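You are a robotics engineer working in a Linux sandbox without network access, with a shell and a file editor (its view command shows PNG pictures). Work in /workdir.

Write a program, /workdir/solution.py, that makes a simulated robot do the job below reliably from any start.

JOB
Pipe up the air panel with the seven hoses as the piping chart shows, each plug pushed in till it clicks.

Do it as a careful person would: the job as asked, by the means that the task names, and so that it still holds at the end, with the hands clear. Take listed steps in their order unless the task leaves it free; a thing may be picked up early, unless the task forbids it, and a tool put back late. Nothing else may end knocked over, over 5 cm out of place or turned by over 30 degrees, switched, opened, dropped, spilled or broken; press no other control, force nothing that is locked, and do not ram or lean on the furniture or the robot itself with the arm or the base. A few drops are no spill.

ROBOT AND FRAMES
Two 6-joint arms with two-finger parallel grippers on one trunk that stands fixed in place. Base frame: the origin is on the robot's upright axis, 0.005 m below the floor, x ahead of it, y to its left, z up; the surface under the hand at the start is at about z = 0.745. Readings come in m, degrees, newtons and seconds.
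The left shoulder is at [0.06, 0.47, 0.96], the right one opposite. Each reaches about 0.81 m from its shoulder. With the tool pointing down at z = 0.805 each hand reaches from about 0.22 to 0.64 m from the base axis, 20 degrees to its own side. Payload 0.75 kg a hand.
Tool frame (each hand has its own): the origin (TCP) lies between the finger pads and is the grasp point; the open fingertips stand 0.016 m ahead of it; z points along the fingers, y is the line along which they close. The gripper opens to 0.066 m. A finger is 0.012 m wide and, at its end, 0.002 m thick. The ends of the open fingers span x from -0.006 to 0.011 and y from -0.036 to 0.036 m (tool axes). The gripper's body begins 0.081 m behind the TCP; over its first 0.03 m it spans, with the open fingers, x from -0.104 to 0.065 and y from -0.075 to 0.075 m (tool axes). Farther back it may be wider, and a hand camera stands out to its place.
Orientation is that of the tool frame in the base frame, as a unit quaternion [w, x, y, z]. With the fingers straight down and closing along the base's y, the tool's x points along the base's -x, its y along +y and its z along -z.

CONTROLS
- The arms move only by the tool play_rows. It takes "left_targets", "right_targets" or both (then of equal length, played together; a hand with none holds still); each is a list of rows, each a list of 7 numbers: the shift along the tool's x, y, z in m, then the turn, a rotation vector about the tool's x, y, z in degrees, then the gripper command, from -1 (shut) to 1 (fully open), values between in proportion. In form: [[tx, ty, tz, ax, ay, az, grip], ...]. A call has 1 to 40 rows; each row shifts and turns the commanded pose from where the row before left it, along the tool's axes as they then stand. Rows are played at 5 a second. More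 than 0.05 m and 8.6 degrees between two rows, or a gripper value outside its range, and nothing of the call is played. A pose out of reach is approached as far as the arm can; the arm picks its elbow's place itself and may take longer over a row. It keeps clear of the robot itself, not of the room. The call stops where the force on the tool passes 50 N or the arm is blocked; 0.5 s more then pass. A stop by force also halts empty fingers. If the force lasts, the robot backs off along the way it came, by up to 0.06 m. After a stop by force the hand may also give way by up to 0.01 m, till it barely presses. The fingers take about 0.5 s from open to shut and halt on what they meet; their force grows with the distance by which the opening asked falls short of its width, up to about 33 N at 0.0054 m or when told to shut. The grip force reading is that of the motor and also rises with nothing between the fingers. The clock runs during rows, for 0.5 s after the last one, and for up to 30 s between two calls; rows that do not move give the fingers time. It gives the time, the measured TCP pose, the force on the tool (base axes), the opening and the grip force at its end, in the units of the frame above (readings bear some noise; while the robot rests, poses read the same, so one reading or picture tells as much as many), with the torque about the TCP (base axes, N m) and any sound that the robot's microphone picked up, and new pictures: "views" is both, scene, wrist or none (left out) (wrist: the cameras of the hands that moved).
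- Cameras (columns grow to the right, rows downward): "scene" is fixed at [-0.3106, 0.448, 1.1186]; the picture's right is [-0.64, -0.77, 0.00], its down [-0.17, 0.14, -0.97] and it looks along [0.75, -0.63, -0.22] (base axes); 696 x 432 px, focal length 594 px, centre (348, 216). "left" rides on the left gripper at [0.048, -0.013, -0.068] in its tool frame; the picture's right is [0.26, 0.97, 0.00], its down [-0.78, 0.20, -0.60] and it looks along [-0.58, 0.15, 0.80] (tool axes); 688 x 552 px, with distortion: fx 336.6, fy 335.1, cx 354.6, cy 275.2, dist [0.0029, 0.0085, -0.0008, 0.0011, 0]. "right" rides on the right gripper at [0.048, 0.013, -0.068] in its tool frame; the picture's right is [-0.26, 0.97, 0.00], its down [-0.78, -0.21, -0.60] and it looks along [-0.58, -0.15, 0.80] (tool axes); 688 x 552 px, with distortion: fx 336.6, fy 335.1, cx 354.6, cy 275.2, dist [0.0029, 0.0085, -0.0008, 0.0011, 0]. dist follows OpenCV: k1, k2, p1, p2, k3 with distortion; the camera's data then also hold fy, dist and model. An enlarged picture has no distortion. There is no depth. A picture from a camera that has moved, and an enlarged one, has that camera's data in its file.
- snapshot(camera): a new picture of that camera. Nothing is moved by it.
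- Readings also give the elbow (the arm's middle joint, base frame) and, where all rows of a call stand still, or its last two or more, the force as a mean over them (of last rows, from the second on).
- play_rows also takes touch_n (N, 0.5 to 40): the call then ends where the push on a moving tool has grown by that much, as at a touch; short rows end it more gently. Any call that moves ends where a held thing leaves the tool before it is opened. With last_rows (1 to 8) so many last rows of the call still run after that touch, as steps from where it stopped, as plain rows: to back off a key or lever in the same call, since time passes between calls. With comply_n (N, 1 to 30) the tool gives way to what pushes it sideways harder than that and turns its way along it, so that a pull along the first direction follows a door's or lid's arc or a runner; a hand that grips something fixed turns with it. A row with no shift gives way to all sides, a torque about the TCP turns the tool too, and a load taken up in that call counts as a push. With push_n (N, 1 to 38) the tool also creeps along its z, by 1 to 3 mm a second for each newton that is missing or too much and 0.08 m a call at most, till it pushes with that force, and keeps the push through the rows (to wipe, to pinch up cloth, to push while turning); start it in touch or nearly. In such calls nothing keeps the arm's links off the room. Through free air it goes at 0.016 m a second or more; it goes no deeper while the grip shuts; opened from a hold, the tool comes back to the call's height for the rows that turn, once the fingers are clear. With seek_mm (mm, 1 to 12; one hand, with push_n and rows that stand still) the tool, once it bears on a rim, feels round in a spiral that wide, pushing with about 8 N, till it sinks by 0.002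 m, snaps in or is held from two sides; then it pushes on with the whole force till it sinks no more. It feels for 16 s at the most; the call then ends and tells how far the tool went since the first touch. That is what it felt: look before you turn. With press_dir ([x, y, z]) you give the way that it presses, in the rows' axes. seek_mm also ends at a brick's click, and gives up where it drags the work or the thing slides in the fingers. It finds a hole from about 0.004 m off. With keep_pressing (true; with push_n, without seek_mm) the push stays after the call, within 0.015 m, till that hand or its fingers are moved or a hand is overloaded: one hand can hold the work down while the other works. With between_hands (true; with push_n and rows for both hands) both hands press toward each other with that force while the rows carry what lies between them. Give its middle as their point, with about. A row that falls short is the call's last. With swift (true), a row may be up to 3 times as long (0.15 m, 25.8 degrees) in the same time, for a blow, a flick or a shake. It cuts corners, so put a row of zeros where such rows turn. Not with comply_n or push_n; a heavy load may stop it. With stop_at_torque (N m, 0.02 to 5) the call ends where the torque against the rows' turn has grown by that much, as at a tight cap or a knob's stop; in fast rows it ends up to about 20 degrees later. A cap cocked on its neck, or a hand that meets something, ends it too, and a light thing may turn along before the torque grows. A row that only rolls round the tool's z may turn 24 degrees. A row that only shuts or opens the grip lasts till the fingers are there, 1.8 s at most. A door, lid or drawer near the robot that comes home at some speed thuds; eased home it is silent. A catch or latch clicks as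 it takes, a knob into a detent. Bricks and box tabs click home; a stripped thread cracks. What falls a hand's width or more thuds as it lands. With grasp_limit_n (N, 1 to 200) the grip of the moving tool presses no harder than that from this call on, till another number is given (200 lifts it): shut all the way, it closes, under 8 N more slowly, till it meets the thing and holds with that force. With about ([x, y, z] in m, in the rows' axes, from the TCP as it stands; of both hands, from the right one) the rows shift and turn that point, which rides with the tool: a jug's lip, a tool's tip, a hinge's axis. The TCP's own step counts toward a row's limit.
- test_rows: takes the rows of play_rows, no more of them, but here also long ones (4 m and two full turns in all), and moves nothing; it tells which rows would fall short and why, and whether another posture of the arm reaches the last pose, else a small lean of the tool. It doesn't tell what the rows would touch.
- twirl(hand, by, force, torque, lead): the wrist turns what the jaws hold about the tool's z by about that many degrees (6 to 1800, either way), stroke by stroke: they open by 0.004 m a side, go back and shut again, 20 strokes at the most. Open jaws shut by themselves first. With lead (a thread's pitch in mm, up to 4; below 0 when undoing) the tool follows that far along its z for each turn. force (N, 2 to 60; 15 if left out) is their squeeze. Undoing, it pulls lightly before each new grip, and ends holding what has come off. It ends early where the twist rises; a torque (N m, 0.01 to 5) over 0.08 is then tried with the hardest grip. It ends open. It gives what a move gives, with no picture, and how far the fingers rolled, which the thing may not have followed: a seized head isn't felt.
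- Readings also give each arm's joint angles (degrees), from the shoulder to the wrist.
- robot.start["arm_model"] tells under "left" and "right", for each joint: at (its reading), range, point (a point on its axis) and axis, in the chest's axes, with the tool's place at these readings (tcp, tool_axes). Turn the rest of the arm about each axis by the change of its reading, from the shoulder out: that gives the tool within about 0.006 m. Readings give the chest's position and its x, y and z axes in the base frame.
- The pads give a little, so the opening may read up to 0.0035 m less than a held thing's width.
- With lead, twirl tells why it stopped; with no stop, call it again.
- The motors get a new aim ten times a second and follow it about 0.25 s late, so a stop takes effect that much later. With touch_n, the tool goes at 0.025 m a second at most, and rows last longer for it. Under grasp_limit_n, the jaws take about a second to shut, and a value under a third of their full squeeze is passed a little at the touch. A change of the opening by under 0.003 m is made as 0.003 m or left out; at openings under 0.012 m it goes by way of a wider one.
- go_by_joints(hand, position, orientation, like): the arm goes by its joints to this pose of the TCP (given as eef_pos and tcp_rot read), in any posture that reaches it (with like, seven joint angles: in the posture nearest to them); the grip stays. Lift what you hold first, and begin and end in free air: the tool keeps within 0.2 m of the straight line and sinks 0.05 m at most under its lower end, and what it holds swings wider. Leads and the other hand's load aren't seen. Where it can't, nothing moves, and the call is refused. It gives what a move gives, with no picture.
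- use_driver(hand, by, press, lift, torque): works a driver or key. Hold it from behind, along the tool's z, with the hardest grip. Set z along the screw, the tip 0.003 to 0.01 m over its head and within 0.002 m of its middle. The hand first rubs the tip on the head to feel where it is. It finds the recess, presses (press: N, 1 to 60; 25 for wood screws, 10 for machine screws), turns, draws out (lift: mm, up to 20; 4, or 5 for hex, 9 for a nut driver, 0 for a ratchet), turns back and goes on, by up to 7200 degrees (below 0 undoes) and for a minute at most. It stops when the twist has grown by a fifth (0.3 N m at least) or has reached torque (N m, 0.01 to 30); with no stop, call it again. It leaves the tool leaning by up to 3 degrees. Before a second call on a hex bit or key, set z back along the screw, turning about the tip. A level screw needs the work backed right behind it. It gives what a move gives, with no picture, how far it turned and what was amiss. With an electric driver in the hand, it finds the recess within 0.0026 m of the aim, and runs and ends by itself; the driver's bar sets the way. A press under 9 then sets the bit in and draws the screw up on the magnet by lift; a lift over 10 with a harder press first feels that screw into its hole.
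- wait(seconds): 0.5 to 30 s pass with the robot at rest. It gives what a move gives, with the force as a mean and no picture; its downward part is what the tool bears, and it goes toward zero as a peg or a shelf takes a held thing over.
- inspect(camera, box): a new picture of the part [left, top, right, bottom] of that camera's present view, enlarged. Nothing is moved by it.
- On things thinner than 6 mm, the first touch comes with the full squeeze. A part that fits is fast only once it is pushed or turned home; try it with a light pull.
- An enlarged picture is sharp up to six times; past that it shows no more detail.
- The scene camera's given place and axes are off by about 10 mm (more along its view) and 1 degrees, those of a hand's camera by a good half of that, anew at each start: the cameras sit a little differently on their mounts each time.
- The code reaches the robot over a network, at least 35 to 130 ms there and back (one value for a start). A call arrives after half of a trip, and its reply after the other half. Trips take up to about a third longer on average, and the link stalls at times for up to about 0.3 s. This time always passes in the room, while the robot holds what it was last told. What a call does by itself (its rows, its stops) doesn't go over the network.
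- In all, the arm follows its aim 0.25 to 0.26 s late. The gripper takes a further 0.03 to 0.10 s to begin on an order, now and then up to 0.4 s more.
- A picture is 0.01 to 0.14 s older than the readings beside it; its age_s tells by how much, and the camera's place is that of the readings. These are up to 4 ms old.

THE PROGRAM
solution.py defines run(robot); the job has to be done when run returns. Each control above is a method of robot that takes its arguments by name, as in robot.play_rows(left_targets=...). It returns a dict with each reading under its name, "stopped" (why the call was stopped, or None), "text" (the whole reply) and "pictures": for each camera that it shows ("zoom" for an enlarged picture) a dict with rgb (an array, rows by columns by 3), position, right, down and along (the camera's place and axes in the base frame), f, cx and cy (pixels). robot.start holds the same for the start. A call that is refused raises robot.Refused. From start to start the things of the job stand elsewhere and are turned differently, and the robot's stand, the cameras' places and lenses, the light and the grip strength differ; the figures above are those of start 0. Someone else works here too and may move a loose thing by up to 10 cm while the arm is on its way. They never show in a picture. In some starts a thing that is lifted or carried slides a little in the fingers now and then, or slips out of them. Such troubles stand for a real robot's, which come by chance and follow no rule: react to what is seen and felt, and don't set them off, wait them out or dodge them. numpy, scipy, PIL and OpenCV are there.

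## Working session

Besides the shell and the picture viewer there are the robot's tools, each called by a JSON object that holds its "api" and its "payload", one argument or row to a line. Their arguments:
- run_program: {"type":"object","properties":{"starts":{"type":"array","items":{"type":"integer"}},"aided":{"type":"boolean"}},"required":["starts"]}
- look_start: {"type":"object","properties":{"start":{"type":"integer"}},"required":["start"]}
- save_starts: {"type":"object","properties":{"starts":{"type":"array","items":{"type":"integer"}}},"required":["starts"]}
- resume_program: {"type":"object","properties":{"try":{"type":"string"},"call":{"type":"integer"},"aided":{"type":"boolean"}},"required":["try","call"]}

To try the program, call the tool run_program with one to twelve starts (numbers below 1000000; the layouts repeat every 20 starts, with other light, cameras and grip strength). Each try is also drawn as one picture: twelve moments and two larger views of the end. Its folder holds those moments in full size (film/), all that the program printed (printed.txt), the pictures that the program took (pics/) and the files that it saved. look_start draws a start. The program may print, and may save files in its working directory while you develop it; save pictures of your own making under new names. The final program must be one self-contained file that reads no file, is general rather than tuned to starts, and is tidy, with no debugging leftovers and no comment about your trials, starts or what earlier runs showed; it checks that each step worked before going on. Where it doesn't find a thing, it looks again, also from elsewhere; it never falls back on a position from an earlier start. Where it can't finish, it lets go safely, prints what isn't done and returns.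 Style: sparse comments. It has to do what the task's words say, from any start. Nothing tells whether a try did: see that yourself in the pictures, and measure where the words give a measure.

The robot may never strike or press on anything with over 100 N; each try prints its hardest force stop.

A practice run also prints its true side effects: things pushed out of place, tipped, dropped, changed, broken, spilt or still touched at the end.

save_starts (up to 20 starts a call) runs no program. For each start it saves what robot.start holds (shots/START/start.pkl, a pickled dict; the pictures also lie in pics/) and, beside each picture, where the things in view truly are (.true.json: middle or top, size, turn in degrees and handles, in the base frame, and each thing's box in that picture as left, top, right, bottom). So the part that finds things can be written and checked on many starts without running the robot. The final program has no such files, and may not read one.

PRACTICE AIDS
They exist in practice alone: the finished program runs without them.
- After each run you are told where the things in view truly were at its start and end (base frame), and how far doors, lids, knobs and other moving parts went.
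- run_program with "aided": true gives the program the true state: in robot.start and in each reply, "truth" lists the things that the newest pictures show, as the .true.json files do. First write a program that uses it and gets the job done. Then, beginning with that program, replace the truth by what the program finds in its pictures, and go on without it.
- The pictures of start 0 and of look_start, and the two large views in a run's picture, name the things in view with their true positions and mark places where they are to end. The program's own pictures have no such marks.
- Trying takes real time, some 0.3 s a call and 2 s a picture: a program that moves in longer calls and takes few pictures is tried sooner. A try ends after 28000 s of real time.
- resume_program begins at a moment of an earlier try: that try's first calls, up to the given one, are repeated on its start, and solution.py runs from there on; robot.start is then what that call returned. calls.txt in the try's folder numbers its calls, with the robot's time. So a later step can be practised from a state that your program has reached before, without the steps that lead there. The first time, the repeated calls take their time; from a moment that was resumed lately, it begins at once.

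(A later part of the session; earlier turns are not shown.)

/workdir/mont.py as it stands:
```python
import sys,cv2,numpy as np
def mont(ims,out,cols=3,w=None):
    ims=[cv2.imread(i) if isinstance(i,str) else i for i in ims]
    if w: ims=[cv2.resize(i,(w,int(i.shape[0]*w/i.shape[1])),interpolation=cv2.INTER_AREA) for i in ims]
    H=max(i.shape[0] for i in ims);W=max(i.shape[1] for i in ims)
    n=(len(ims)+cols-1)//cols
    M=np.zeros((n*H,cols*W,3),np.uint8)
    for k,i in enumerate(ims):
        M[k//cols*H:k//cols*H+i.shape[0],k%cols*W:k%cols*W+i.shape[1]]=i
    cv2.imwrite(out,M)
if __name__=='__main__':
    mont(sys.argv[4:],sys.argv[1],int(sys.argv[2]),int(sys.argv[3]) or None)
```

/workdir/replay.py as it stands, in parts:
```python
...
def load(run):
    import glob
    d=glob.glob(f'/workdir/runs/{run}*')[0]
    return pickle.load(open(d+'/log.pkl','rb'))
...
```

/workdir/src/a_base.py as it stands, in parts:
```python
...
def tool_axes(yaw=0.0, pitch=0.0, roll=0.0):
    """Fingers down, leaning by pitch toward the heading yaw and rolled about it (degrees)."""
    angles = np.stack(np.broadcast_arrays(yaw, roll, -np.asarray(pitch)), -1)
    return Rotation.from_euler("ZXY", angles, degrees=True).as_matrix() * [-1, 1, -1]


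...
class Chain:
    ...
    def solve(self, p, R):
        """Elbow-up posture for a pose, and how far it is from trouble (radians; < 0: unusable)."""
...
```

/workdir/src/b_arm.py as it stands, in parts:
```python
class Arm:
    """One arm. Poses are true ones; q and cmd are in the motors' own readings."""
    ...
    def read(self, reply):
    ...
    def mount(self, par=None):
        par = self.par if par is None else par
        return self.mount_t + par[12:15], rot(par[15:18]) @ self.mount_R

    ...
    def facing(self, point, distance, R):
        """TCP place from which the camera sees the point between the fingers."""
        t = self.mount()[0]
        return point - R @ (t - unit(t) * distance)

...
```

```bash
cd /workdir; cat src/c_panel.py src/d_plug.py
```

```text
def edge_offsets(field, uv, normals, reach, step=0.5):
    """Where the field falls most steeply along each normal: offsets (pixels) and slopes."""
    s = np.arange(-reach, reach + 0.01, step)
    at = uv[:, None] + s[:, None] * normals[:, None]
    slope = -np.gradient(ndi.map_coordinates(field, [at[..., 1], at[..., 0]], order=1, mode="nearest"), step, axis=1)
    peak = slope.max(1)
    w = np.maximum(slope - 0.5 * peak[:, None], 0) * (np.abs(s - s[slope.argmax(1)][:, None]) < 3) + 1e-9
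    return (w * s).sum(1) / w.sum(1), peak


def refine_quad(field, quad):
    for _ in range(2):
        lines = []
        for a, b in zip(quad, np.roll(quad, -1, 0)):
            length, along = norm(b - a), unit(b - a)
            out = np.array([along[1], -along[0]])
            out *= np.sign(out @ (a - quad.mean(0)))
            trim = min(2.5, length / 4)
            t = np.linspace(trim, length - trim, max(4, int(length / 1.5)))
            e, _ = edge_offsets(field, a + t[:, None] * along, np.tile(out, (len(t), 1)), 3, 0.25)
            miss = 0 * t
            for _ in range(4):
                line = np.polyfit(t, e, 1, w=1 / np.hypot(1, miss / 0.25))
                miss = e - np.polyval(line, t)
            if np.median(np.abs(miss)) > 0.3:
                return None
            lines.append(np.cross([*(a + line[1] * out), 1], [*(b + np.polyval(line, length) * out), 1]))
        corners = np.cross(np.roll(lines, 1, 0), lines)
        if np.abs(corners[:, :2] - quad * corners[:, 2:]).max() > 6 * np.abs(corners[:, 2]).min():
            return None
        quad = corners[:, :2] / corners[:, 2:]
    return quad


def find_labels(view):
    """Corners of the yellow, lettered rectangles, in normalised picture coordinates."""
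    f = cv2.GaussianBlur(view.rgb.astype(np.float32), (0, 0), 0.7)
    yellow = np.minimum(f[..., 0], f[..., 1]) - f[..., 2]
    mask = ((yellow > 35) & (yellow > 0.28 * f.max(2))).astype(np.uint8)
    found = []
    for contour in cv2.findContours(mask, cv2.RETR_EXTERNAL, cv2.CHAIN_APPROX_NONE)[0]:
        hull = cv2.convexHull(contour)
        area = cv2.contourArea(hull)
        if area < 130 or len(hull) < 4 or cv2.contourArea(contour) < 0.55 * area:
            continue
        quad = cv2.approxPolyN(hull, 4, ensure_convex=True).reshape(-1, 2).astype(np.float32)
        if len(quad) != 4 or cv2.contourArea(quad) > 1.15 * area or not view.inside(quad).all():
            continue
        inner = cv2.fillConvexPoly(0 * mask, np.int32(np.round(0.2 * quad.mean(0) + 0.8 * quad)), 1)
        dark, light = np.percentile(f[..., 1][inner > 0], [4, 70])
        quad = refine_quad(yellow, quad.astype(float)) if dark < 0.75 * light else None
        if quad is not None:
            found.append(view.normalised(quad))
    return found


def order_corners(corners, model):
    return corners[norm((model - model.mean(0))[:, None] - (corners - corners.mean(0))).argmin(1)]


def find_fingertips(arm, views):
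    """The fingertips' corners in tool axes and where the camera sees them; also the fingers' mask."""
    view = views[0]
    light = np.percentile([v.rgb.max(2) for v in views], 65, axis=0).astype(np.float32)
    level = np.median(light[:120])
    shade = -np.minimum(cv2.GaussianBlur(light, (0, 0), 0.8), 0.85 * level)
    arm.blind = cv2.dilate(np.uint8(light < 0.55 * level), np.ones((9, 9), np.uint8)) > 0
    t, M = arm.mount()
    shape = fingers(view.opening, 0.6)

    def corners(d):
        return (shape - t - d[:3]) @ rot(d[3:]) @ M

    edges = []
    for k, uv in enumerate(view.pixels(corners(np.zeros(6)))):
        hull = cv2.convexHull(np.float32(uv), returnPoints=False).ravel()
        edges += [(k, a, b) for a, b in zip(hull, np.roll(hull, 1)) if min(a, b) < 4 and norm(uv[a] - uv[b]) > 15]
    k, a, b = np.repeat(edges, 10, axis=0).T
    part = np.tile(np.linspace(0.15, 0.85, 10), len(edges))[:, None]

    def outline(d):
        uv = view.pixels(corners(d))
        normals = unit(uv[k, b] - uv[k, a])[:, ::-1] * [1, -1]
        normals *= np.sign((normals * (uv[k, a] - uv.mean(1)[k])).sum(1))[:, None]
        return uv[k, a] + part * (uv[k, b] - uv[k, a]), normals

    d = np.zeros(6)
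    for reach in (24, 12, 5, 3):
        uv, normals = outline(d)
        seen = uv + edge_offsets(shade, uv, normals, reach)[0][:, None] * normals
        fit = least_squares(lambda x: np.r_[((outline(x)[0] - seen) * normals).sum(1), x[:3] / 0.01, x[3:] / 0.005],
                            d, x_scale=MM, loss="cauchy", f_scale=reach / 4)
        d = fit.x
    local = corners(d)[:, :2].reshape(-1, 3)
    return (shape[:, :2].reshape(-1, 3), local[:, :2] / local[:, 2:]) if np.median(np.abs(fit.fun)) < 1.5 else None


class Panel:
    """Place, turn and size of the panel, fitted together with the errors of both arms."""

    def __init__(self, arms):
        self.arms, self.views, self.tips = arms, [], {}
        self.par = np.array([0.55, 0.25, 0.785, 0.0, 1.0])

    def world(self, points, par=None):
        par = self.par if par is None else par
        return (points * par[4]) @ rot(UP * par[3]).T + par[:3]

    def local(self, points):
        return (points - self.par[:3]) @ rot(UP * self.par[3])

    @property
    def scale(self):
        return self.par[4]

    @property
    def inward(self):
        return heading(self.par[3])

    @property
    def table(self):
        return self.par[2] + TABLE_Z * self.scale

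    def mouth(self, port):
        return self.world(MOUTHS[port])

    def guess(self, views):
        """Name the labels by the pattern of their gaps, before anything is calibrated."""
        rows = []
        for view in views:
            view.quads = find_labels(view)
            flat = [(quad, view.on_level(quad, self.par[2])[:, :2]) for quad in view.quads]
            flat = [(quad, order_corners(quad, quad), xy) for quad, xy in flat
                    if np.all(np.abs(np.ptp(xy, axis=0) / LABEL_SIZE - 1.05) < [0.45, 0.25])]
            if len(flat) >= 4:
                rows.append((view, [f[0] for f in flat], np.array([f[2] for f in flat])))
        middles, gains = np.arange(-0.4, 0.4, 0.002), np.arange(0.85, 1.2, 0.01)
        model = middles[:, None, None] + gains[:, None] * (PORT_Y - PORT_Y.mean())
        scores = [np.maximum(0, 1 - (np.abs(model[..., None] - xy[..., 1].mean(1)).min(2) / 0.006) ** 2).sum(-1)
                  for _, _, xy in rows]
        if not rows:
            return False
        best = sum(ndi.maximum_filter(s, (21, 13)) for s in scores)
        i, j = np.unravel_index(ndi.gaussian_filter(best, 3).argmax(), best.shape)
        near = (np.abs(middles - middles[i]) < 0.027)[:, None] & (np.abs(gains - gains[j]) < 0.1)
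        front = []
        for (view, quads, xy), score in zip(rows, scores):
            gaps = np.abs(model[np.unravel_index((score * near).argmax(), score.shape)][:, None] - xy[..., 1].mean(1))
            x = xy[..., 0].mean(1)
            keep = np.flatnonzero((gaps.min(0) < 0.007) & (np.abs(x - np.median(x)) < 0.04))
            if len(keep) >= 4:
                view.ids = gaps.argmin(0)[keep]
                view.corners = np.array([quads[k][norm((CORNERS * LABEL_SIZE)[:, None] - (xy[k] - xy[k].mean(0))).argmin(1)]
                                         for k in keep])
                front.append(np.median(x[keep]))
                self.views.append(view)
        if len({i for view in self.views for i in view.ids}) < 9:
            self.views = []
            return False
        self.par[:2] = np.median(front), middles[i] - PORT_Y.mean() * gains[j]
        self.par[4] = gains[j]
        self.fit()
        return True

    def match(self, view, slack):
        """Name the labels of a view from the calibration; slack in metres."""
        if view.quads is None:
            view.quads = find_labels(view)
        local = (self.world(LABELS) - view.eye) @ view.R
        depth = np.maximum(local[..., 2:], 1e-3)
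        model, ids, corners = local[..., :2] / depth, [], []
        for quad in view.quads:
            i = norm(model.mean(1) - quad.mean(0)).argmin()
            quad = order_corners(quad, model[i])
            miss = (quad - model[i]) * depth[i]
            shift = miss.mean(0)
            if norm(shift) < slack and np.abs(miss - shift).max() < 0.4 * MM + 0.1 * slack + depth[i, 0, 0] / view.focal[0]:
                ids.append(i)
                corners.append(quad)
        view.ids, view.corners = np.array(ids, int), np.array(corners).reshape(-1, 4, 2)
        return len(ids)

    @staticmethod
    def label_misses(points, corners, eye, R, blur):
        local = (points - eye[..., None, :]) @ R
        n = local[..., :2] / local[..., 2:]
        return n - (unit(np.roll(n, 1, 1) - n) + unit(np.roll(n, -1, 1) - n)) * blur - corners

    def fit(self):
        data = []
        for arm in self.arms:
            views = [v for v in self.views if v.arm is arm and len(v.ids)]
            if views:
                owner = np.concatenate([[k] * len(v.ids) for k, v in enumerate(views)])
                data.append((arm, np.array([v.q for v in views]), owner, np.concatenate([v.ids for v in views]),
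                             np.concatenate([v.corners for v in views]), np.array([v.focal[0] for v in views])[owner]))

        def misses(x):
            labels, out = self.world(LABELS, x[:5]), [(x[:5] - self.par) / [0.1, 0.1, 0.05, 0.1, 0.1]]
            for (arm, q, owner, ids, corners, focal), par in zip(data, x[5:].reshape(len(data), -1)):
                eye, R = arm.camera(q, par)
                e = 336 * self.label_misses(labels[ids], corners, eye[owner], R[owner], (par[18] / focal)[:, None, None])
                shared = np.stack([np.bincount(owner, v) / np.bincount(owner) for v in e.mean(1).T], -1)
                out += [2.5 * (e - shared[owner, None]).ravel(), 1.5 * shared.ravel(), par / Arm.SPREAD]
                if self.tips.get(arm):
                    points, seen = self.tips[arm]
                    t, M = arm.mount(par)
                    local = (points - t) @ M
                    out.append(2 * 336 * (local[:, :2] / local[:, 2:] - seen).ravel())
            return np.concatenate(out)

        x = np.concatenate([self.par] + [d[0].par for d in data])
        x = least_squares(misses, x, x_scale=np.r_[[0.01] * 5, np.tile(Arm.SPREAD, len(data))],
                          loss="soft_l1", f_scale=2.0, max_nfev=15).x
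        self.par = x[:5]
        for d, par in zip(data, x[5:].reshape(len(data), -1)):
            d[0].par = par
        for view in self.views:
            view.place()
        return np.median(np.abs(misses(x)))

    def settle(self, view):
        """Correct the view's own place by the labels that it shows."""
        if not self.match(view, 4 * MM):
            return False
        points, blur = self.world(LABELS)[view.ids], view.arm.par[18] / view.focal[0]

        def misses(d):
            e = self.label_misses(points, view.corners, view.eye + d[:3], view.R @ rot(d[3:]), blur)
            return np.r_[e.ravel() * view.focal[0] / 0.25, d[:3] / (0.5 * MM), d[3:] / 0.002]

        d = least_squares(misses, np.zeros(6), x_scale=MM, loss="soft_l1", f_scale=2.0).x
        view.eye, view.R = view.eye + d[:3], view.R @ rot(d[3:])
        return True


TINTS = {"blue": (-1, 0, 1), "yellow": (0.5, 0.5, -1), "red": (1, -0.7, -0.3), "green": (-0.8, 1, -0.2)}


def sleeve_outline(centre, axis, eye, scale):
    """Points of the sleeve's silhouette and the tangents there."""
    r, half = (SLEEVE_R - BEVEL) * scale, (SLEEVE_HALF - BEVEL) * scale
    ahead = (eye - centre) @ axis
    toward = eye - centre - ahead * axis
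    graze = np.arccos(min(0.99, r / norm(toward)))
    u = unit(toward)
    w = np.cross(axis, u)
    along = np.linspace(-0.88, 0.88, 12) * half
    arcs = [np.pi + np.r_[-1.3:-0.7:5j, 0.7:1.3:5j] if ahead * end > half + 0.3 * norm(toward)
            else np.linspace(-0.7, 0.7, 10) * graze + np.pi * (ahead * end > half) for end in (-1, 1)]
    angle = np.r_[[graze] * 12, [-graze] * 12, arcs[0], arcs[1]][:, None]
    t = np.r_[along, along, [-half] * 10, [half] * 10][:, None]
    tangents = np.where(np.arange(44)[:, None] < 24, axis, np.cos(angle) * w - np.sin(angle) * u)
    points = centre + t * axis + r * (np.cos(angle) * u + np.sin(angle) * w)
    out = unit(np.cross(tangents, points - eye))
    return points + BEVEL * scale * out * np.sign((out * (points - centre)).sum(1))[:, None], tangents


def fit_sleeve(view, colour, centre, frame, spread, scale, search):
    """Fit a plug's sleeve to its edges. frame: columns along, across and over the plug;
    spread: how far it may lie off along these, and be turned about the last two."""
    field = cv2.GaussianBlur(view.rgb.astype(np.float32) @ np.float32(TINTS[colour]), (0, 0), 1.0)

    def placed(d):
        return centre + frame @ d[:3], rot(frame[:, 1:] @ d[3:]) @ frame[:, 0]

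    d, reach = np.zeros(5), search * view.focal[0] / norm(centre - view.eye)
    while True:
        c, a = placed(d)
        points, tangents = sleeve_outline(c, a, view.eye, scale)
        uv = view.project(points)
        normals = unit(view.project(points + 1e-4 * tangents) - uv)[:, ::-1] * [1, -1]
        normals *= np.sign(((uv - view.project(c)) * normals).sum(1))[:, None]
        offsets, slope = edge_offsets(field, uv, normals, reach)
        free = view.inside(uv) & ~view.hidden(uv)
        good = free & (slope > max(1.5, 0.2 * np.percentile(slope, 80)))
        seen = uv + offsets[:, None] * normals

        def misses(x):
            return ((view.project(sleeve_outline(*placed(x), view.eye, scale)[0]) - seen) * normals).sum(1)

        soft = max(0.5, reach / 6)
        d = least_squares(lambda x: np.r_[misses(x)[good], 0.5 * x / spread], d, x_scale=spread,
                          loss="cauchy", f_scale=soft, max_nfev=12).x
        if reach <= 3:
            view.dbg = (view.project(sleeve_outline(*placed(d), view.eye, scale)[0]), seen[good])
            return (*placed(d), (good & (np.abs(misses(d)) < 1.0)).sum() / max(16, free.sum()))
        reach = max(3, reach / 2)


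def fit_bore(view, mouth, inward, scale, covered):
    """Where the port's mouth is seen, from the inner edge of its blue ring; None if unsure."""
    field = -cv2.GaussianBlur(view.rgb.astype(np.float32) @ np.float32(TINTS["blue"]), (0, 0), 1.2)
    angle = np.linspace(0, 2 * np.pi, 48, endpoint=False)[:, None]
    spokes = np.cos(angle) * np.cross(UP, inward) + np.sin(angle) * UP
    rim = view.project(mouth + spokes * BORE_R * scale)
    normals = unit(np.roll(rim, 1, 0) - np.roll(rim, -1, 0))[:, ::-1] * [1, -1]
    normals *= np.sign(((rim - rim.mean(0)) * normals).sum(1))[:, None]
    per_mm = MM * view.focal[0] / ((mouth - view.eye) @ view.R[:, 2])
    grid = np.arange(-3.5, 3.6, 0.25) * per_mm
    shifts = np.stack(np.meshgrid(grid, grid), -1).reshape(-1, 1, 2)
    inner, outer = (ndi.map_coordinates(field, np.moveaxis(rim + shifts + side * normals, -1, 0)[::-1], order=1,
                                        mode="nearest") for side in (-0.4 * per_mm, 0.4 * per_mm))
    shift = shifts[np.clip(inner - outer, -25, 25).sum(1).argmax(), 0]
    for reach in (5, 3):
        uv = rim + shift
        offsets, slope = edge_offsets(field, uv, normals, reach)
        good = (slope > max(1.5, 0.3 * np.percentile(slope, 80))) & ~view.hidden(uv) & ~covered(uv) & view.inside(uv)
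        if good.sum() < 18:
            return None
        A = np.c_[normals, np.ones(48)][good]
        fit = least_squares(lambda d: np.r_[A @ d - offsets[good], d[2]], np.zeros(3), loss="cauchy", f_scale=0.7)
        shift = shift + fit.x[:2]
    view.dbg = (rim + shift, (uv + offsets[:, None] * normals)[good]); print('bore', good.sum(), fit.x[2] / per_mm, (np.abs(fit.fun) < 1.2).sum())
    if (np.abs(fit.fun) < 1.2).sum() < 18:
        return None
    ray = unit(view.R @ np.r_[view.normalised(view.project(mouth) + shift), 1])
    return view.eye + ray * ((mouth - view.eye) @ ray)
```

```bash
cd /workdir; cat src/y_cal.py src/y_dbg.py src/y_pick.py src/z_exp6.py src/dev.py replay.py; python mont.py /tmp/m.png 3 520 runs/011_start0/bluebore.png runs/011_start0/bluefront.png runs/011_start0/bluein.png runs/011_start0/yellowbore.png runs/011_start0/yellowfront.png runs/011_start0/yellowin.png
```

```text
def calibrate(arms, panel):
    survey = []
    for arm in arms:
        arm.park()
    for arm in arms:
        for y in (0.42, 0.25, 0.08):
            R = tool_axes(0, -16, -arm.side * (12 if y < 0.1 else 0))
            if arm.move(arm.facing(np.array([0.42, y * arm.side, 0.74]), 0.32, R), R, views="wrist"):
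                survey.append(arm.view())
        arm.park()
    print('guess', panel.guess(survey), panel.par, [list(map(int,v.ids)) for v in survey])
    for arm in arms:
        own = [i for i in range(14) if panel.mouth(i)[1] * arm.side > -0.05][::arm.side]
        plan = [(own[k * len(own) // 6], *v) for k, v in enumerate([(35, 0, 0, .2), (-35, 5, 10, .14), (0, -20, -10, .13), (50, 0, -15, .17), (-40, 5, -20, .2), (0, 15, -10, .25)])]
        plan += [(i, 0, 15, -np.clip((.33 - abs(panel.mouth(i)[1])) * 90, 0, 30), .135) for i in own[::-1]]
        for k, (i, yaw, pitch, roll, distance) in enumerate(plan):
            R = tool_axes(yaw * arm.side, pitch, roll * arm.side)
            target = panel.world(LABELS[i].mean(0)) - 0.02 * panel.inward
            if arm.move(arm.facing(target, distance, R), R, views="wrist"):
                view = arm.view()
                n = panel.match(view, 14 * MM)
                panel.views.append(view)
                print(k, n, end='; ')
                if k in (1, 4): panel.fit()
            else: print(k, 'no', end='; ')
        arm.park()
    print(panel.fit())
    for view in survey:
        if view not in panel.views: panel.views.append(view)
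    for arm in arms: panel.tips[arm] = find_fingertips(arm, [v for v in panel.views if v.arm is arm]); print(panel.tips[arm] is not None)
    for view in panel.views: panel.match(view, 4 * MM)
    print(panel.fit(), panel.par, [len(v.ids) for v in panel.views])
    for arm in arms: print(np.degrees(arm.par[:12]), arm.par[12:15] * 1000, np.degrees(arm.par[15:18]), arm.par[18])
    return survey


def draw(view, name):
    im = view.rgb[..., ::-1].copy()
    for u in view.dbg[0]: cv2.circle(im, tuple(u.round().astype(int)), 1, (0, 0, 255), -1)
    for u in view.dbg[1]: cv2.circle(im, tuple(u.round().astype(int)), 1, (0, 255, 0), -1)
    cv2.imwrite(name + '.png', im)
def info(arm, tag):
    r = arm.reply; p, R = arm.pose()
    print(tag, r['time_s'], r['stopped'], 'p', p * 1000, 'F', r[arm.name + '_force'], 'e', np.degrees(arm.cmd - arm.q), 'w', arm.opening, r[arm.name + '_grasp_force'], [l for l in r['text'].split('\n') if not l.startswith(('left', 'right', 'chest', 'time'))])
def flat(yaw): return rot(UP * yaw)
def in_hand(arm, colour, hold, s, name, search=.004):
    v = arm.view(); p, R = arm.pose()
    c, a = p + R @ hold[0], R @ hold[1]
    z = arm.zoom(v, c, 3)
    frame = np.array([a, R[:, 1], np.cross(a, R[:, 1])]).T
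    c, a, sc = fit_sleeve(z, colour, c, frame, np.array([.004, .0002, .002, .05, .005]), s, search); draw(z, name)
    hold = R.T @ (c - p), R.T @ a
    print(name, 'hold', hold[0] * 1000, 'pitch', np.degrees(np.arctan2(hold[1][2], -hold[1][0])).round(1), 'yaw', np.degrees(hold[1][1]).round(1), round(sc, 2))
    arm.z = z
    return hold
def state(arm, panel, mouth, hold, tag=''):
    r = arm.reply; p, R = arm.pose(); Rp = rot(UP * panel.par[3])
    tip = p + R @ (hold[0] + hold[1] * STEM_END * panel.scale); a = Rp.T @ R @ hold[1]
    J = arm.chain.jacobian(arm.q)[2]
    print(tag, 'tip', (tip - mouth) @ Rp * 1000, 'ang', np.degrees(a[1:]), 'F', np.array(r[arm.name + '_force']), 'e', np.degrees(arm.cmd - arm.q), r['stopped'] or '', [l for l in r['text'].split('\n') if not l.startswith(('left', 'right', 'chest', 'time'))] or '')
def pick(arm, panel, colour, c, yaw, pitch, name):
    s = panel.scale
    R = tool_axes(yaw, pitch)
    arm.grip = 0.2
    arm.move(c + UP * .12, R)
    arm.move(c + UP * .03 - R @ [.003, 0, .011], R, views='wrist')
    v = arm.zoom(arm.view(), c, 2.5)
    c, a, sc = fit_sleeve(v, colour, c, flat(np.radians(yaw)), np.array([.01, .01, .003, .01, .3]), s, .008); draw(v, name)
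    print(c * 1000, a, sc, panel.table + SLEEVE_R * s)
    yaw = np.degrees(np.arctan2(a[1], a[0])); R = tool_axes(yaw, pitch)
    arm.grip = -0.2
    p = c - R @ [.001, 0, .0125]
    print(arm.approach(p + UP * .01, R, -UP, within=.001), arm.pose()[0] - p)
    arm.advance(p - arm.pose()[0]); print((arm.pose()[0] - p) * 1000)
    p1, R1 = arm.pose()
    hold = R1.T @ (c - p1) * [1, 0, 1], unit(R1.T @ heading(np.radians(yaw)) * [1, 0, 1])
    print('expected', hold[0] * 1000, np.degrees(np.arctan2(hold[1][2], -hold[1][0])))
    arm.grip = -1
    arm.send([arm.cmd], views='wrist')
    hold = in_hand(arm, colour, hold, s, name + 'shut')
    arm.move(p + UP * .06, R, pace=.4, views='wrist')
    return in_hand(arm, colour, hold, s, name + 'lift')
def aligned(panel, mouth, hold, roll, depth):
    y = unit(np.array([0, 1., 0]) - hold[1] * hold[1][1])
    H = np.array([hold[1], y, np.cross(hold[1], y)]).T
    R = rot(UP * panel.par[3]) @ rot([np.radians(roll), 0, 0]) @ H.T
    return mouth + panel.inward * (depth - STEM_END * panel.scale) - R @ hold[0], R
def main(robot):
    arms = [Arm(robot, 'left'), Arm(robot, 'right')]
    panel = Panel(arms)
    calibrate(arms, panel)
    arm = arms[0]; s = panel.scale; n = panel.inward; Y = np.cross(UP, n)
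    for colour, c, yaw, port in (('blue', [.406, .133], 8, 0), ('yellow', [.473, .054], -6, 4)):
        hold = pick(arm, panel, colour, np.r_[c, panel.table + SLEEVE_R * s], yaw, 15, colour)
        roll = -10 if port == 0 else -20; m = panel.mouth(port)
        arm.move(*aligned(panel, m, hold, roll, -.025), pace=.4)
        print(arm.approach(*aligned(panel, m, hold, roll, -.009), n, within=.002, views='wrist'))
        hold = in_hand(arm, colour, hold, s, colour + 'front')
        m2 = fit_bore(arm.z, m, n, s, lambda uv: np.zeros(len(uv), bool)); draw(arm.z, colour + 'bore'); print('mouth', (m2 - m) * 1000); m = m2
        def tip(): p, R = arm.pose(); return p + R @ (hold[0] + hold[1] * STEM_END * s)
        for dy, dz in ([(-2.5, 0), (-1.5, 0), (1.5, 0), (2.5, 0), (0, -2.5), (0, -1.5), (0, 1.5), (0, 2.5)] if port == 0 else []) + [(0, 0)]:
            p, R = aligned(panel, m + (Y * dy + UP * dz) * MM, hold, roll, -.001)
            e = arm.approach(p, R, n, run_up=.006); a = tip() - m
            arm.advance(n * .007, 4)
            print((dy, dz), round(e * 1000, 1), np.array([a @ n, a @ Y, a @ UP]) * 1000, end=' '); state(arm, panel, m, hold)
            if (dy, dz) != (0, 0):
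                q = arm.goal(*aligned(panel, m + (Y * dy + UP * dz) * MM, hold, roll, -.005)); arm.send(arm.sweep(q - arm.lead, .2))
        c0 = arm.cmd.copy(); q0 = arm.q.copy()
        for F in (0, 4, 8, 12, 16, 20, 25, 30):
            t = tip(); d = (t - m) @ n
            q = arm.goal(*aligned(panel, m + (t - m - n * d) * 0, hold, roll, min(.0135, d + .004)))
            arm.send(arm.sweep(q + arm.lead + arm.bend(n * F, t), .2)); state(arm, panel, m, hold, F)
            if 'click' in arm.reply['text']: break
        arm.look(); in_hand(arm, colour, hold, s, colour + 'in', .003)
        q = arm.q.copy()
        arm.send(arm.sweep(q + arm.bend(-n * 3, tip()), .3)); state(arm, panel, m, hold, 'pull')
        arm.send(arm.sweep(arm.q, .3)); state(arm, panel, m, hold, 'relax')
        arm.grip = -0.3
        arm.send([arm.cmd])
        p, R = arm.pose()
        arm.move(p - R[:, 2] * .04, R, pace=.3, views='wrist')
        arm.grip = 1
        R = tool_axes(0, -20, -25)
        arm.move(arm.facing(m, .14, R), R, views='wrist'); arm.zoom(arm.view(), m, 3)


import pickle, traceback, time
np.set_printoptions(suppress=True, linewidth=220, precision=2)


class Logged:
    def __init__(s, robot):
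        s._r = robot; s.start = robot.start; s.Refused = robot.Refused; s.log = [('start', {}, s.strip(robot.start))]; s.t = 0

    @staticmethod
    def strip(r):
        return {**r, 'pictures': {h: {**p, 'rgb': cv2.imencode('.png', p['rgb'], [cv2.IMWRITE_PNG_COMPRESSION, 1])[1]} for h, p in r.get('pictures', {}).items()}}

    def __getattr__(s, name):
        def f(**k):
            r = getattr(s._r, name)(**k)
            s.log.append((name, k, s.strip(r)))
            s.t = r.get('time_s', s.t)
            return r
        return f


def run(robot):
    global ROBOT
    ROBOT = robot = Logged(robot)
    t = time.time()
    try:
        main(robot)
    except Exception:
        print(traceback.format_exc())
    print('robot time', robot.t, 'real', round(time.time() - t), 'calls', len(robot.log))
    if type(robot._r).__name__ != 'Fake':
        pickle.dump(robot.log, open('log.pkl', 'wb'))
import pickle,sys,cv2,numpy as np
def load(run):
    import glob
    d=glob.glob(f'/workdir/runs/{run}*')[0]
    return pickle.load(open(d+'/log.pkl','rb'))
def full(r):
    return {**r,'pictures':{h:{**p,'rgb':cv2.imdecode(p['rgb'],1)} for h,p in r['pictures'].items()}}
class End(BaseException): pass
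class Fake:
    replay=True
    class Refused(Exception): pass
    def __init__(s,run,stop=None):
        s.log=load(run);s.start=full(s.log[0][2]);s.i=0;s.stop=stop or len(s.log)
    def __getattr__(s,name):
        def f(**k):
            s.i+=1
            if s.i>=s.stop: raise End()
            n,k0,r=s.log[s.i]
            if n!=name or [a for a in k if 'targets' in a]!=[a for a in k0 if 'targets' in a]: print('DIVERGED at',s.i,n,name); raise End()
            return full(r)
        return f
if __name__=='__main__':
    g={};exec(open(sys.argv[2] if len(sys.argv)>2 else '/workdir/solution.py').read(),g)
    try: g['run'](Fake(sys.argv[1]))
    except End: pass
```

View /tmp/m.png

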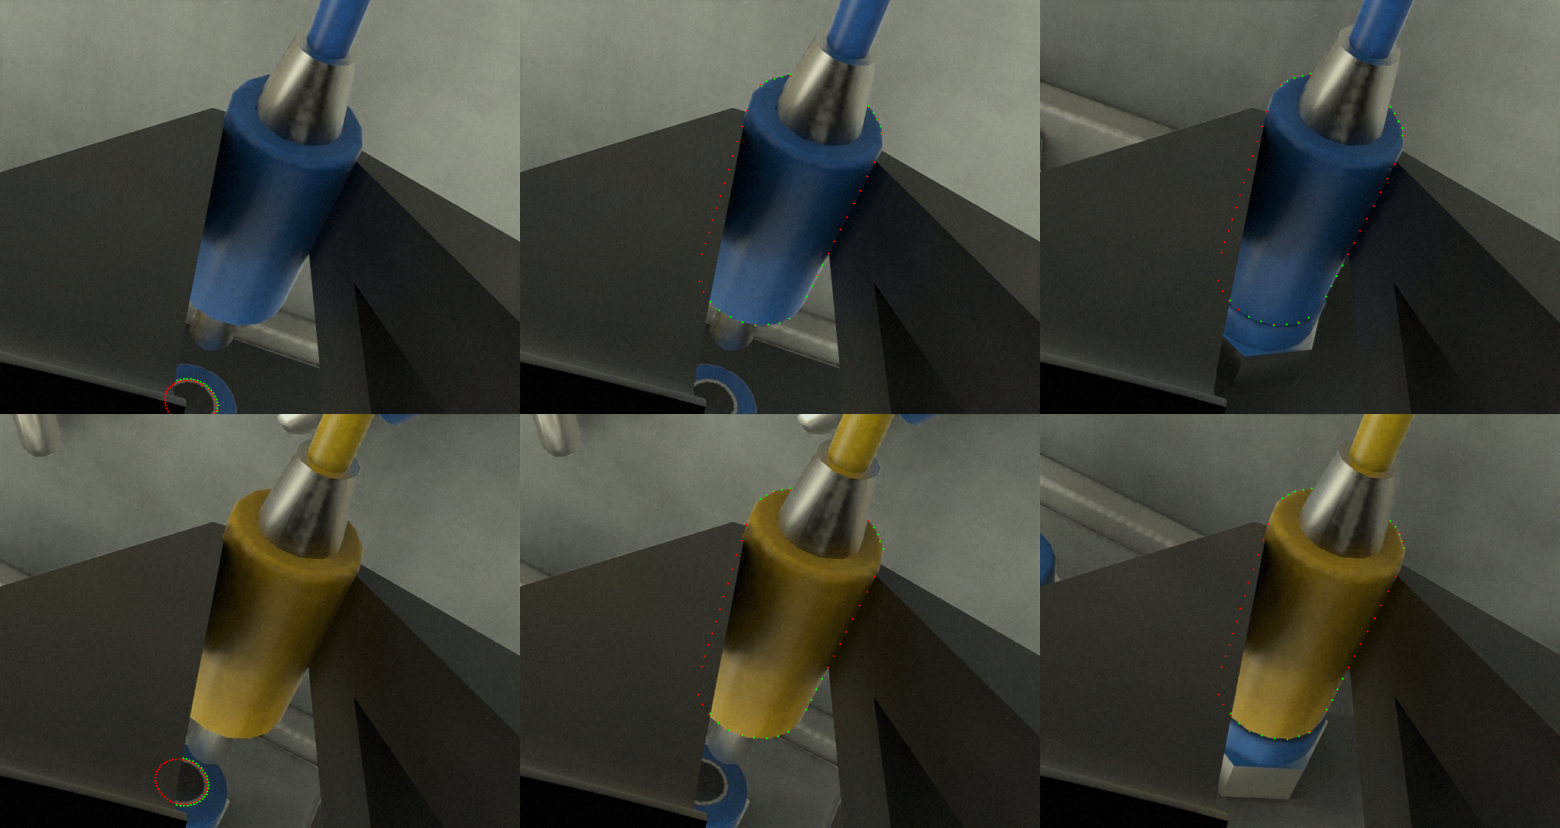

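```bash
cd /workdir; grep -l seek src/*.py runs/*/solution.py | head; ls runs; ls runs/011_start0/pics | head -16; python mont.py /tmp/m.png 3 600 $(ls runs/011_start0/pics/*.png | head -9 | tail -6)
```

```text
002_start1
003_start0
004_start0
004_start10
004_start13
004_start3
005_start0
006_start0
007_start0
008_start0
009_start0
010_start0
011_start0
000_left.json
000_left.png
000_right.json
000_right.png
000_scene.json
000_scene.png
004_left.json
004_left.png
005_left.json
005_left.png
006_left.json
006_left.png
009_right.json
009_right.png
011_right.json
011_right.png
```

View /tmp/m.png

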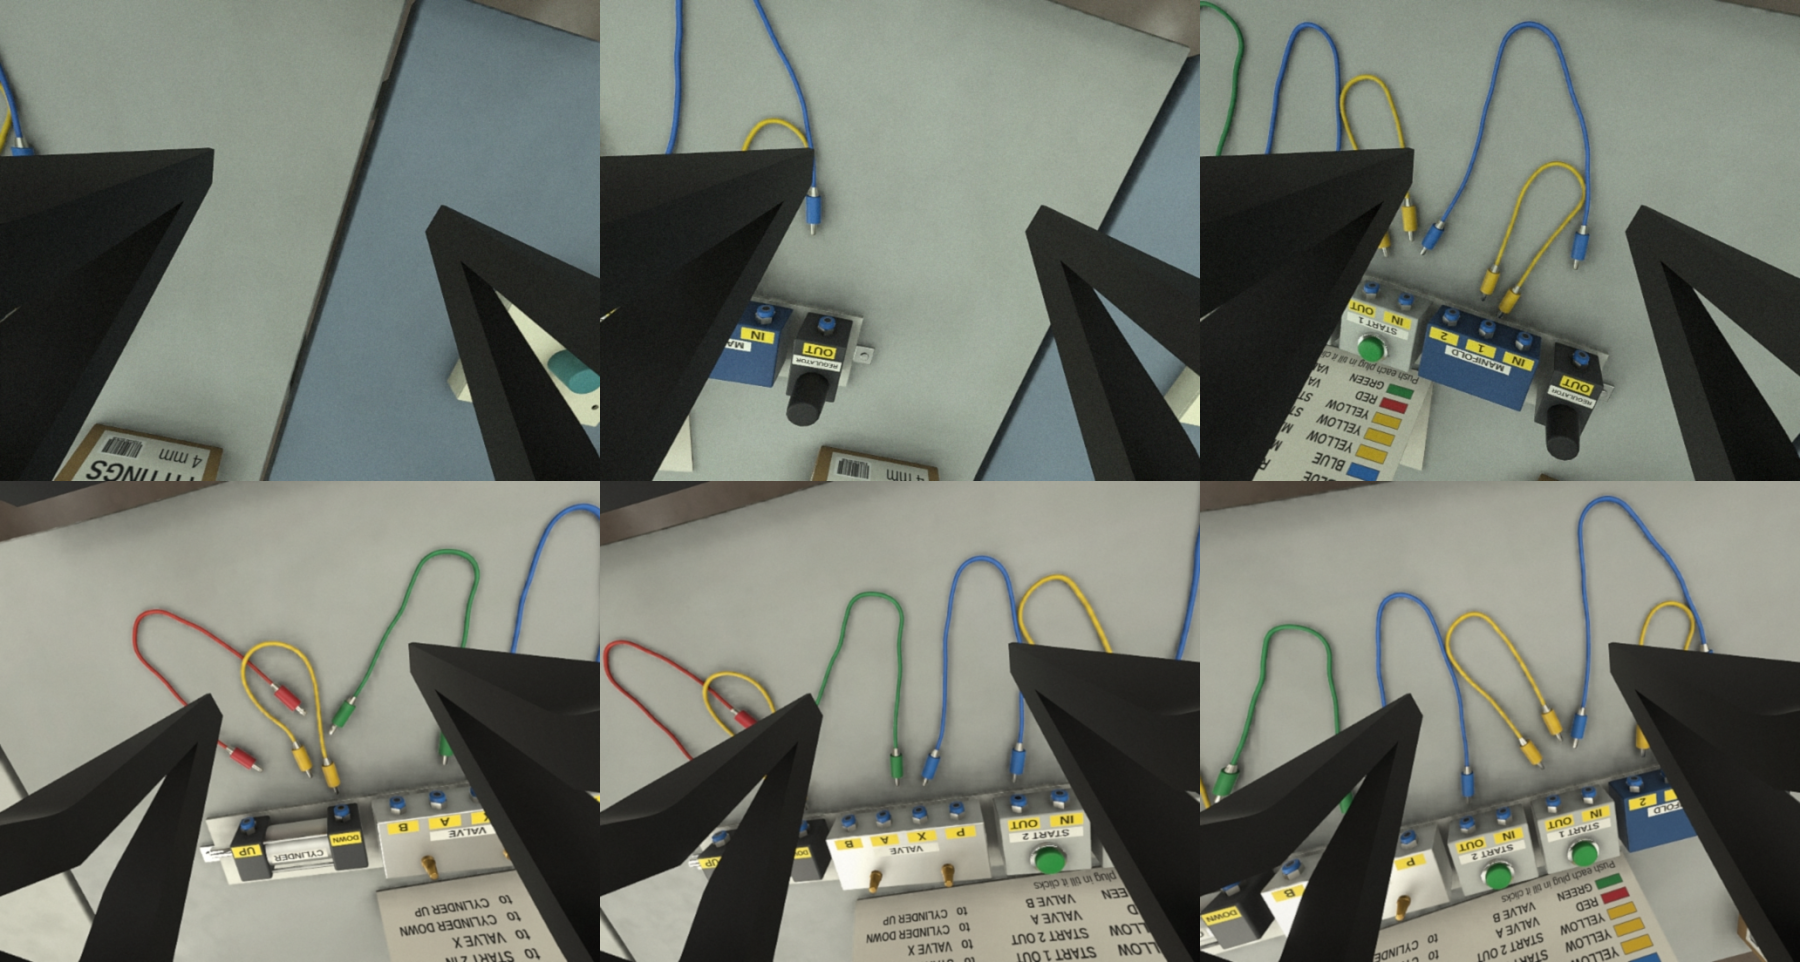

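```bash
cd /workdir; ls shots/0/pics; python - <<'E'
import json,glob,pickle,numpy as np
np.set_printoptions(suppress=True,precision=3,linewidth=200)
for s in (0,3,7):
    seen={}
    for f in glob.glob(f'shots/{s}/pics/*.true.json'):
        d=json.load(open(f)); d=d if isinstance(d,list) else d.get('things',d)
        for t in d: seen[t['name']]=t
    for k,t in seen.items():
        if s==0 or 'plug' not in k: print(s,{a:b for a,b in t.items() if a not in('box',)})
st=pickle.load(open('shots/0/start.pkl','rb'))
print(st['arm_model']['left']['range'])
E
```

```text
000_left.json
000_left.png
000_left.true.json
000_right.json
000_right.png
000_right.true.json
000_scene.json
000_scene.png
000_scene.true.json
0 {'name': 'blue hose', 'centre': [0.314, 0.054, 0.748], 'corners': [[0.422, -0.006, 0.752], [0.385, 0.134, 0.752], [0.236, 0.054, 0.747], [0.243, 0.021, 0.747]], 'top_z': 0.752}
0 {'name': 'blue plug', 'centre': [0.442, -0.013, 0.752], 'size': [0.014, 0.014, 0.047], 'yaw': -110.0, 'tilt': 90, 'foot_top_z': [0.745, 0.759]}
0 {'name': 'yellow hose', 'centre': [0.361, -0.089, 0.748], 'corners': [[0.439, -0.077, 0.752], [0.409, -0.045, 0.752], [0.306, -0.091, 0.747], [0.323, -0.127, 0.747]], 'top_z': 0.752}
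0 {'name': 'yellow plug', 'centre': [0.459, -0.069, 0.752], 'size': [0.014, 0.014, 0.047], 'yaw': -68.0, 'tilt': 90, 'foot_top_z': [0.745, 0.759]}
0 {'name': 'red hose', 'centre': [0.33, -0.517, 0.748], 'corners': [[0.424, -0.504, 0.752], [0.365, -0.437, 0.752], [0.271, -0.536, 0.747], [0.301, -0.568, 0.747]], 'top_z': 0.752}
3 {'name': 'blue hose', 'centre': [0.388, -0.038, 0.74], 'corners': [[0.437, 0.064, 0.743], [0.351, 0.049, 0.743], [0.366, -0.113, 0.738], [0.402, -0.118, 0.738]], 'top_z': 0.743}
3 {'name': 'yellow hose', 'centre': [0.414, -0.038, 0.739], 'corners': [[0.49, -0.054, 0.743], [0.473, -0.022, 0.743], [0.362, -0.017, 0.738], [0.366, -0.058, 0.738]], 'top_z': 0.743}
3 {'name': 'red hose', 'centre': [0.351, -0.417, 0.739], 'corners': [[0.434, -0.391, 0.743], [0.293, -0.391, 0.738], [0.292, -0.43, 0.738], [0.426, -0.463, 0.743]], 'top_z': 0.743}
7 {'name': 'blue hose', 'centre': [0.266, -0.062, 0.735], 'corners': [[0.377, -0.081, 0.739], [0.338, 0.002, 0.739], [0.192, -0.062, 0.731], [0.198, -0.103, 0.731]], 'top_z': 0.739}
7 {'name': 'yellow hose', 'centre': [0.432, 0.023, 0.735], 'corners': [[0.513, -0.01, 0.739], [0.418, 0.074, 0.734], [0.386, 0.05, 0.734], [0.439, -0.043, 0.739]], 'top_z': 0.739}
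7 {'name': 'red hose', 'centre': [0.454, -0.543, 0.735], 'corners': [[0.53, -0.508, 0.739], [0.487, -0.462, 0.739], [0.398, -0.577, 0.734], [0.427, -0.599, 0.734]], 'top_z': 0.739}
[[-175.0, 175.0], [-104.0, 70.0], [0.0, 0.0], [2.0, 178.0], [-175.0, 175.0], [-105.0, 126.0], [-175.0, 175.0]]
```

```bash
cd /workdir; python mont.py /tmp/m.png 2 800 runs/011_start0/pics/000_scene.png $(ls runs/011_start0/film/*.png | tail -3)
```

```text
(no output)
```

View /tmp/m.png

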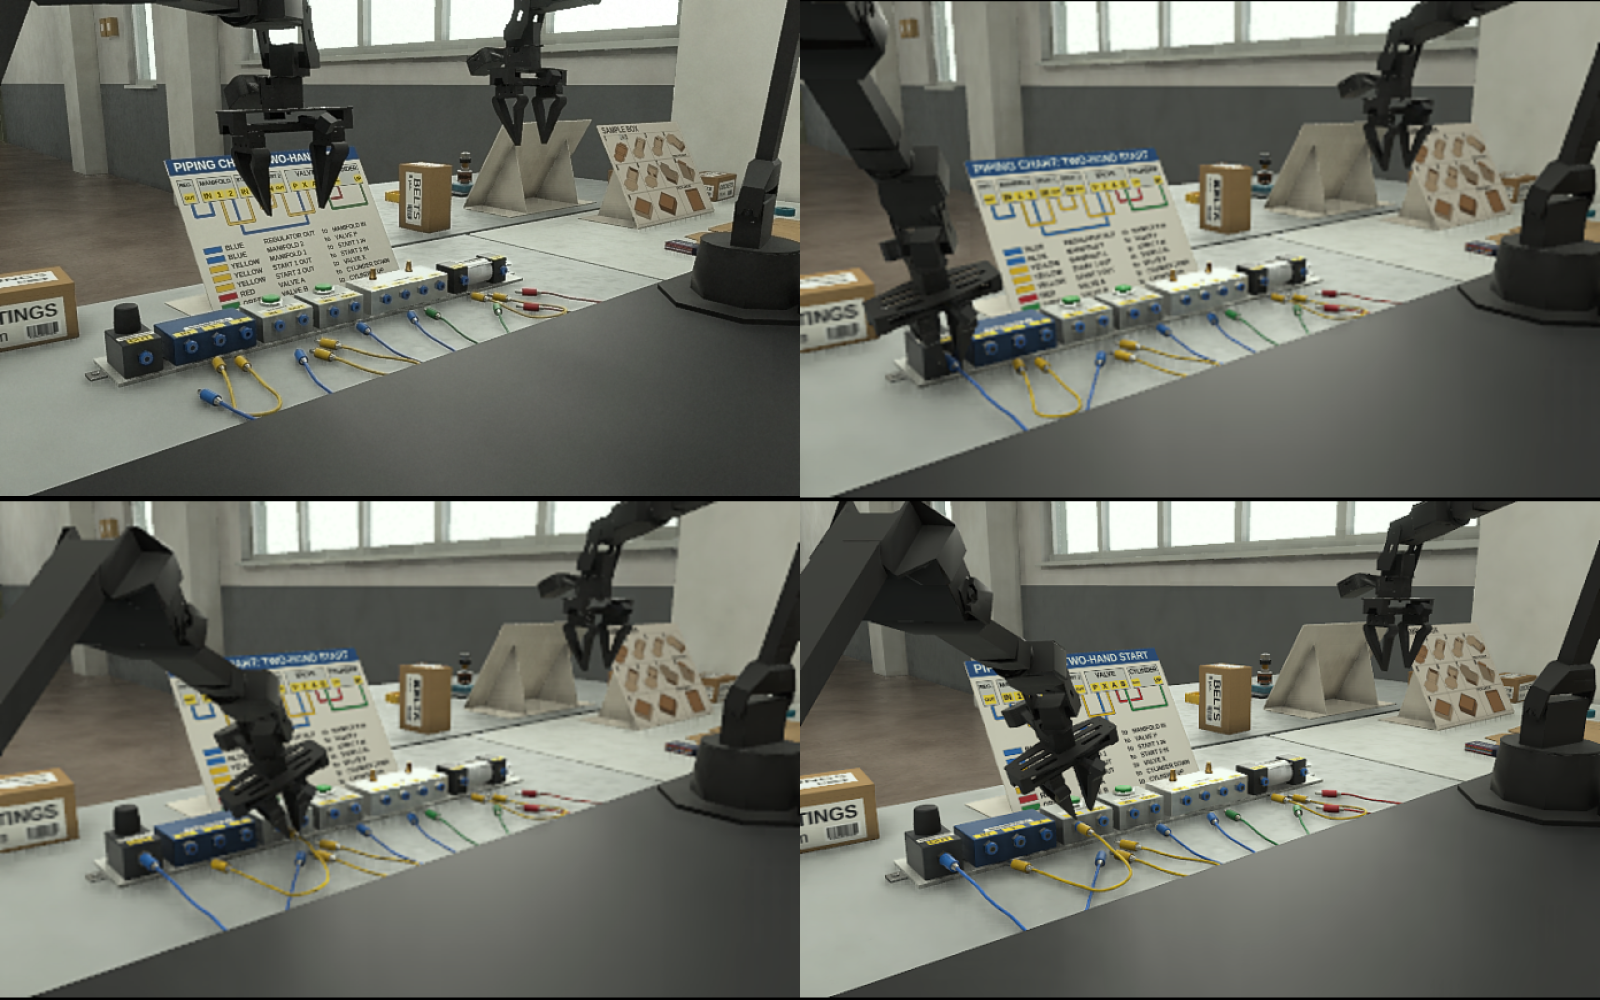

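```bash
cd /workdir; mkdir -p old; mv src/z_exp[1-5].py old/; cat > /tmp/t.py <<'E'
import pickle,numpy as np
exec(open('/workdir/src/a_base.py').read()); exec(open('/workdir/src/b_arm.py').read())
class R_: pass
np.set_printoptions(suppress=True,precision=3,linewidth=200)
r=R_(); r.start=pickle.load(open('/workdir/shots/0/start.pkl','rb'))
for name in('left','right'):
  a=Arm(r,name)
  for y in (.07,.21,.49,.63):
    for x,D in((.42,.32),(.44,.32),(.42,.30)):
      R=tool_axes(0,-16,0); p=a.facing(np.array([x,y*a.side,.74]),D,R); q,room=a.chain.solve(p,R)
      print(name,y,x,D,'cam',p+R@a.mount()[0],'room',round(float(room),2),np.degrees(q).round())
E
python /tmp/t.py | head -15
```

```text
left 0.07 0.42 0.32 cam [0.314 0.021 1.038] room 0.29 [ 52.  44.  42.  13. 103.  54.]
left 0.07 0.44 0.32 cam [0.334 0.021 1.038] room 0.12 [ 51.  49.  32.  13. 108.  54.]
left 0.07 0.42 0.3 cam [0.321 0.024 1.019] room 0.34 [ 52.  45.  45.  13. 100.  53.]
left 0.21 0.42 0.32 cam [0.314 0.161 1.038] room 0.65 [41. 20. 84. 11. 89. 40.]
left 0.21 0.44 0.32 cam [0.334 0.161 1.038] room 0.62 [40. 23. 79. 10. 91. 39.]
left 0.21 0.42 0.3 cam [0.321 0.164 1.019] room 0.7 [40. 21. 85. 10. 86. 39.]
left 0.49 0.42 0.32 cam [0.314 0.441 1.038] room 0.72 [  3.  -0. 112.   1.  85.   3.]
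left 0.49 0.44 0.32 cam [0.334 0.441 1.038] room 0.7 [  3.   3. 107.   1.  86.   2.]
left 0.49 0.42 0.3 cam [0.321 0.444 1.019] room 0.78 [  2.   2. 112.   1.  82.   2.]
left 0.63 0.42 0.32 cam [0.314 0.581 1.038] room 0.72 [-20.   4. 107.  -5.  85. -19.]
left 0.63 0.44 0.32 cam [0.334 0.581 1.038] room 0.7 [-19.   7. 102.  -5.  86. -18.]
left 0.63 0.42 0.3 cam [0.321 0.584 1.019] room 0.77 [-20.   6. 107.  -6.  82. -19.]
right 0.07 0.42 0.32 cam [ 0.319 -0.019  1.039] room 0.24 [ 52.  46.  40.  13. 105.  54.]
right 0.07 0.44 0.32 cam [ 0.339 -0.019  1.039] room 0.04 [ 51.  52.  28.  13. 110.  54.]
right 0.07 0.42 0.3 cam [ 0.325 -0.022  1.021] room 0.3 [ 51.  46.  43.  13. 101.  53.]
```

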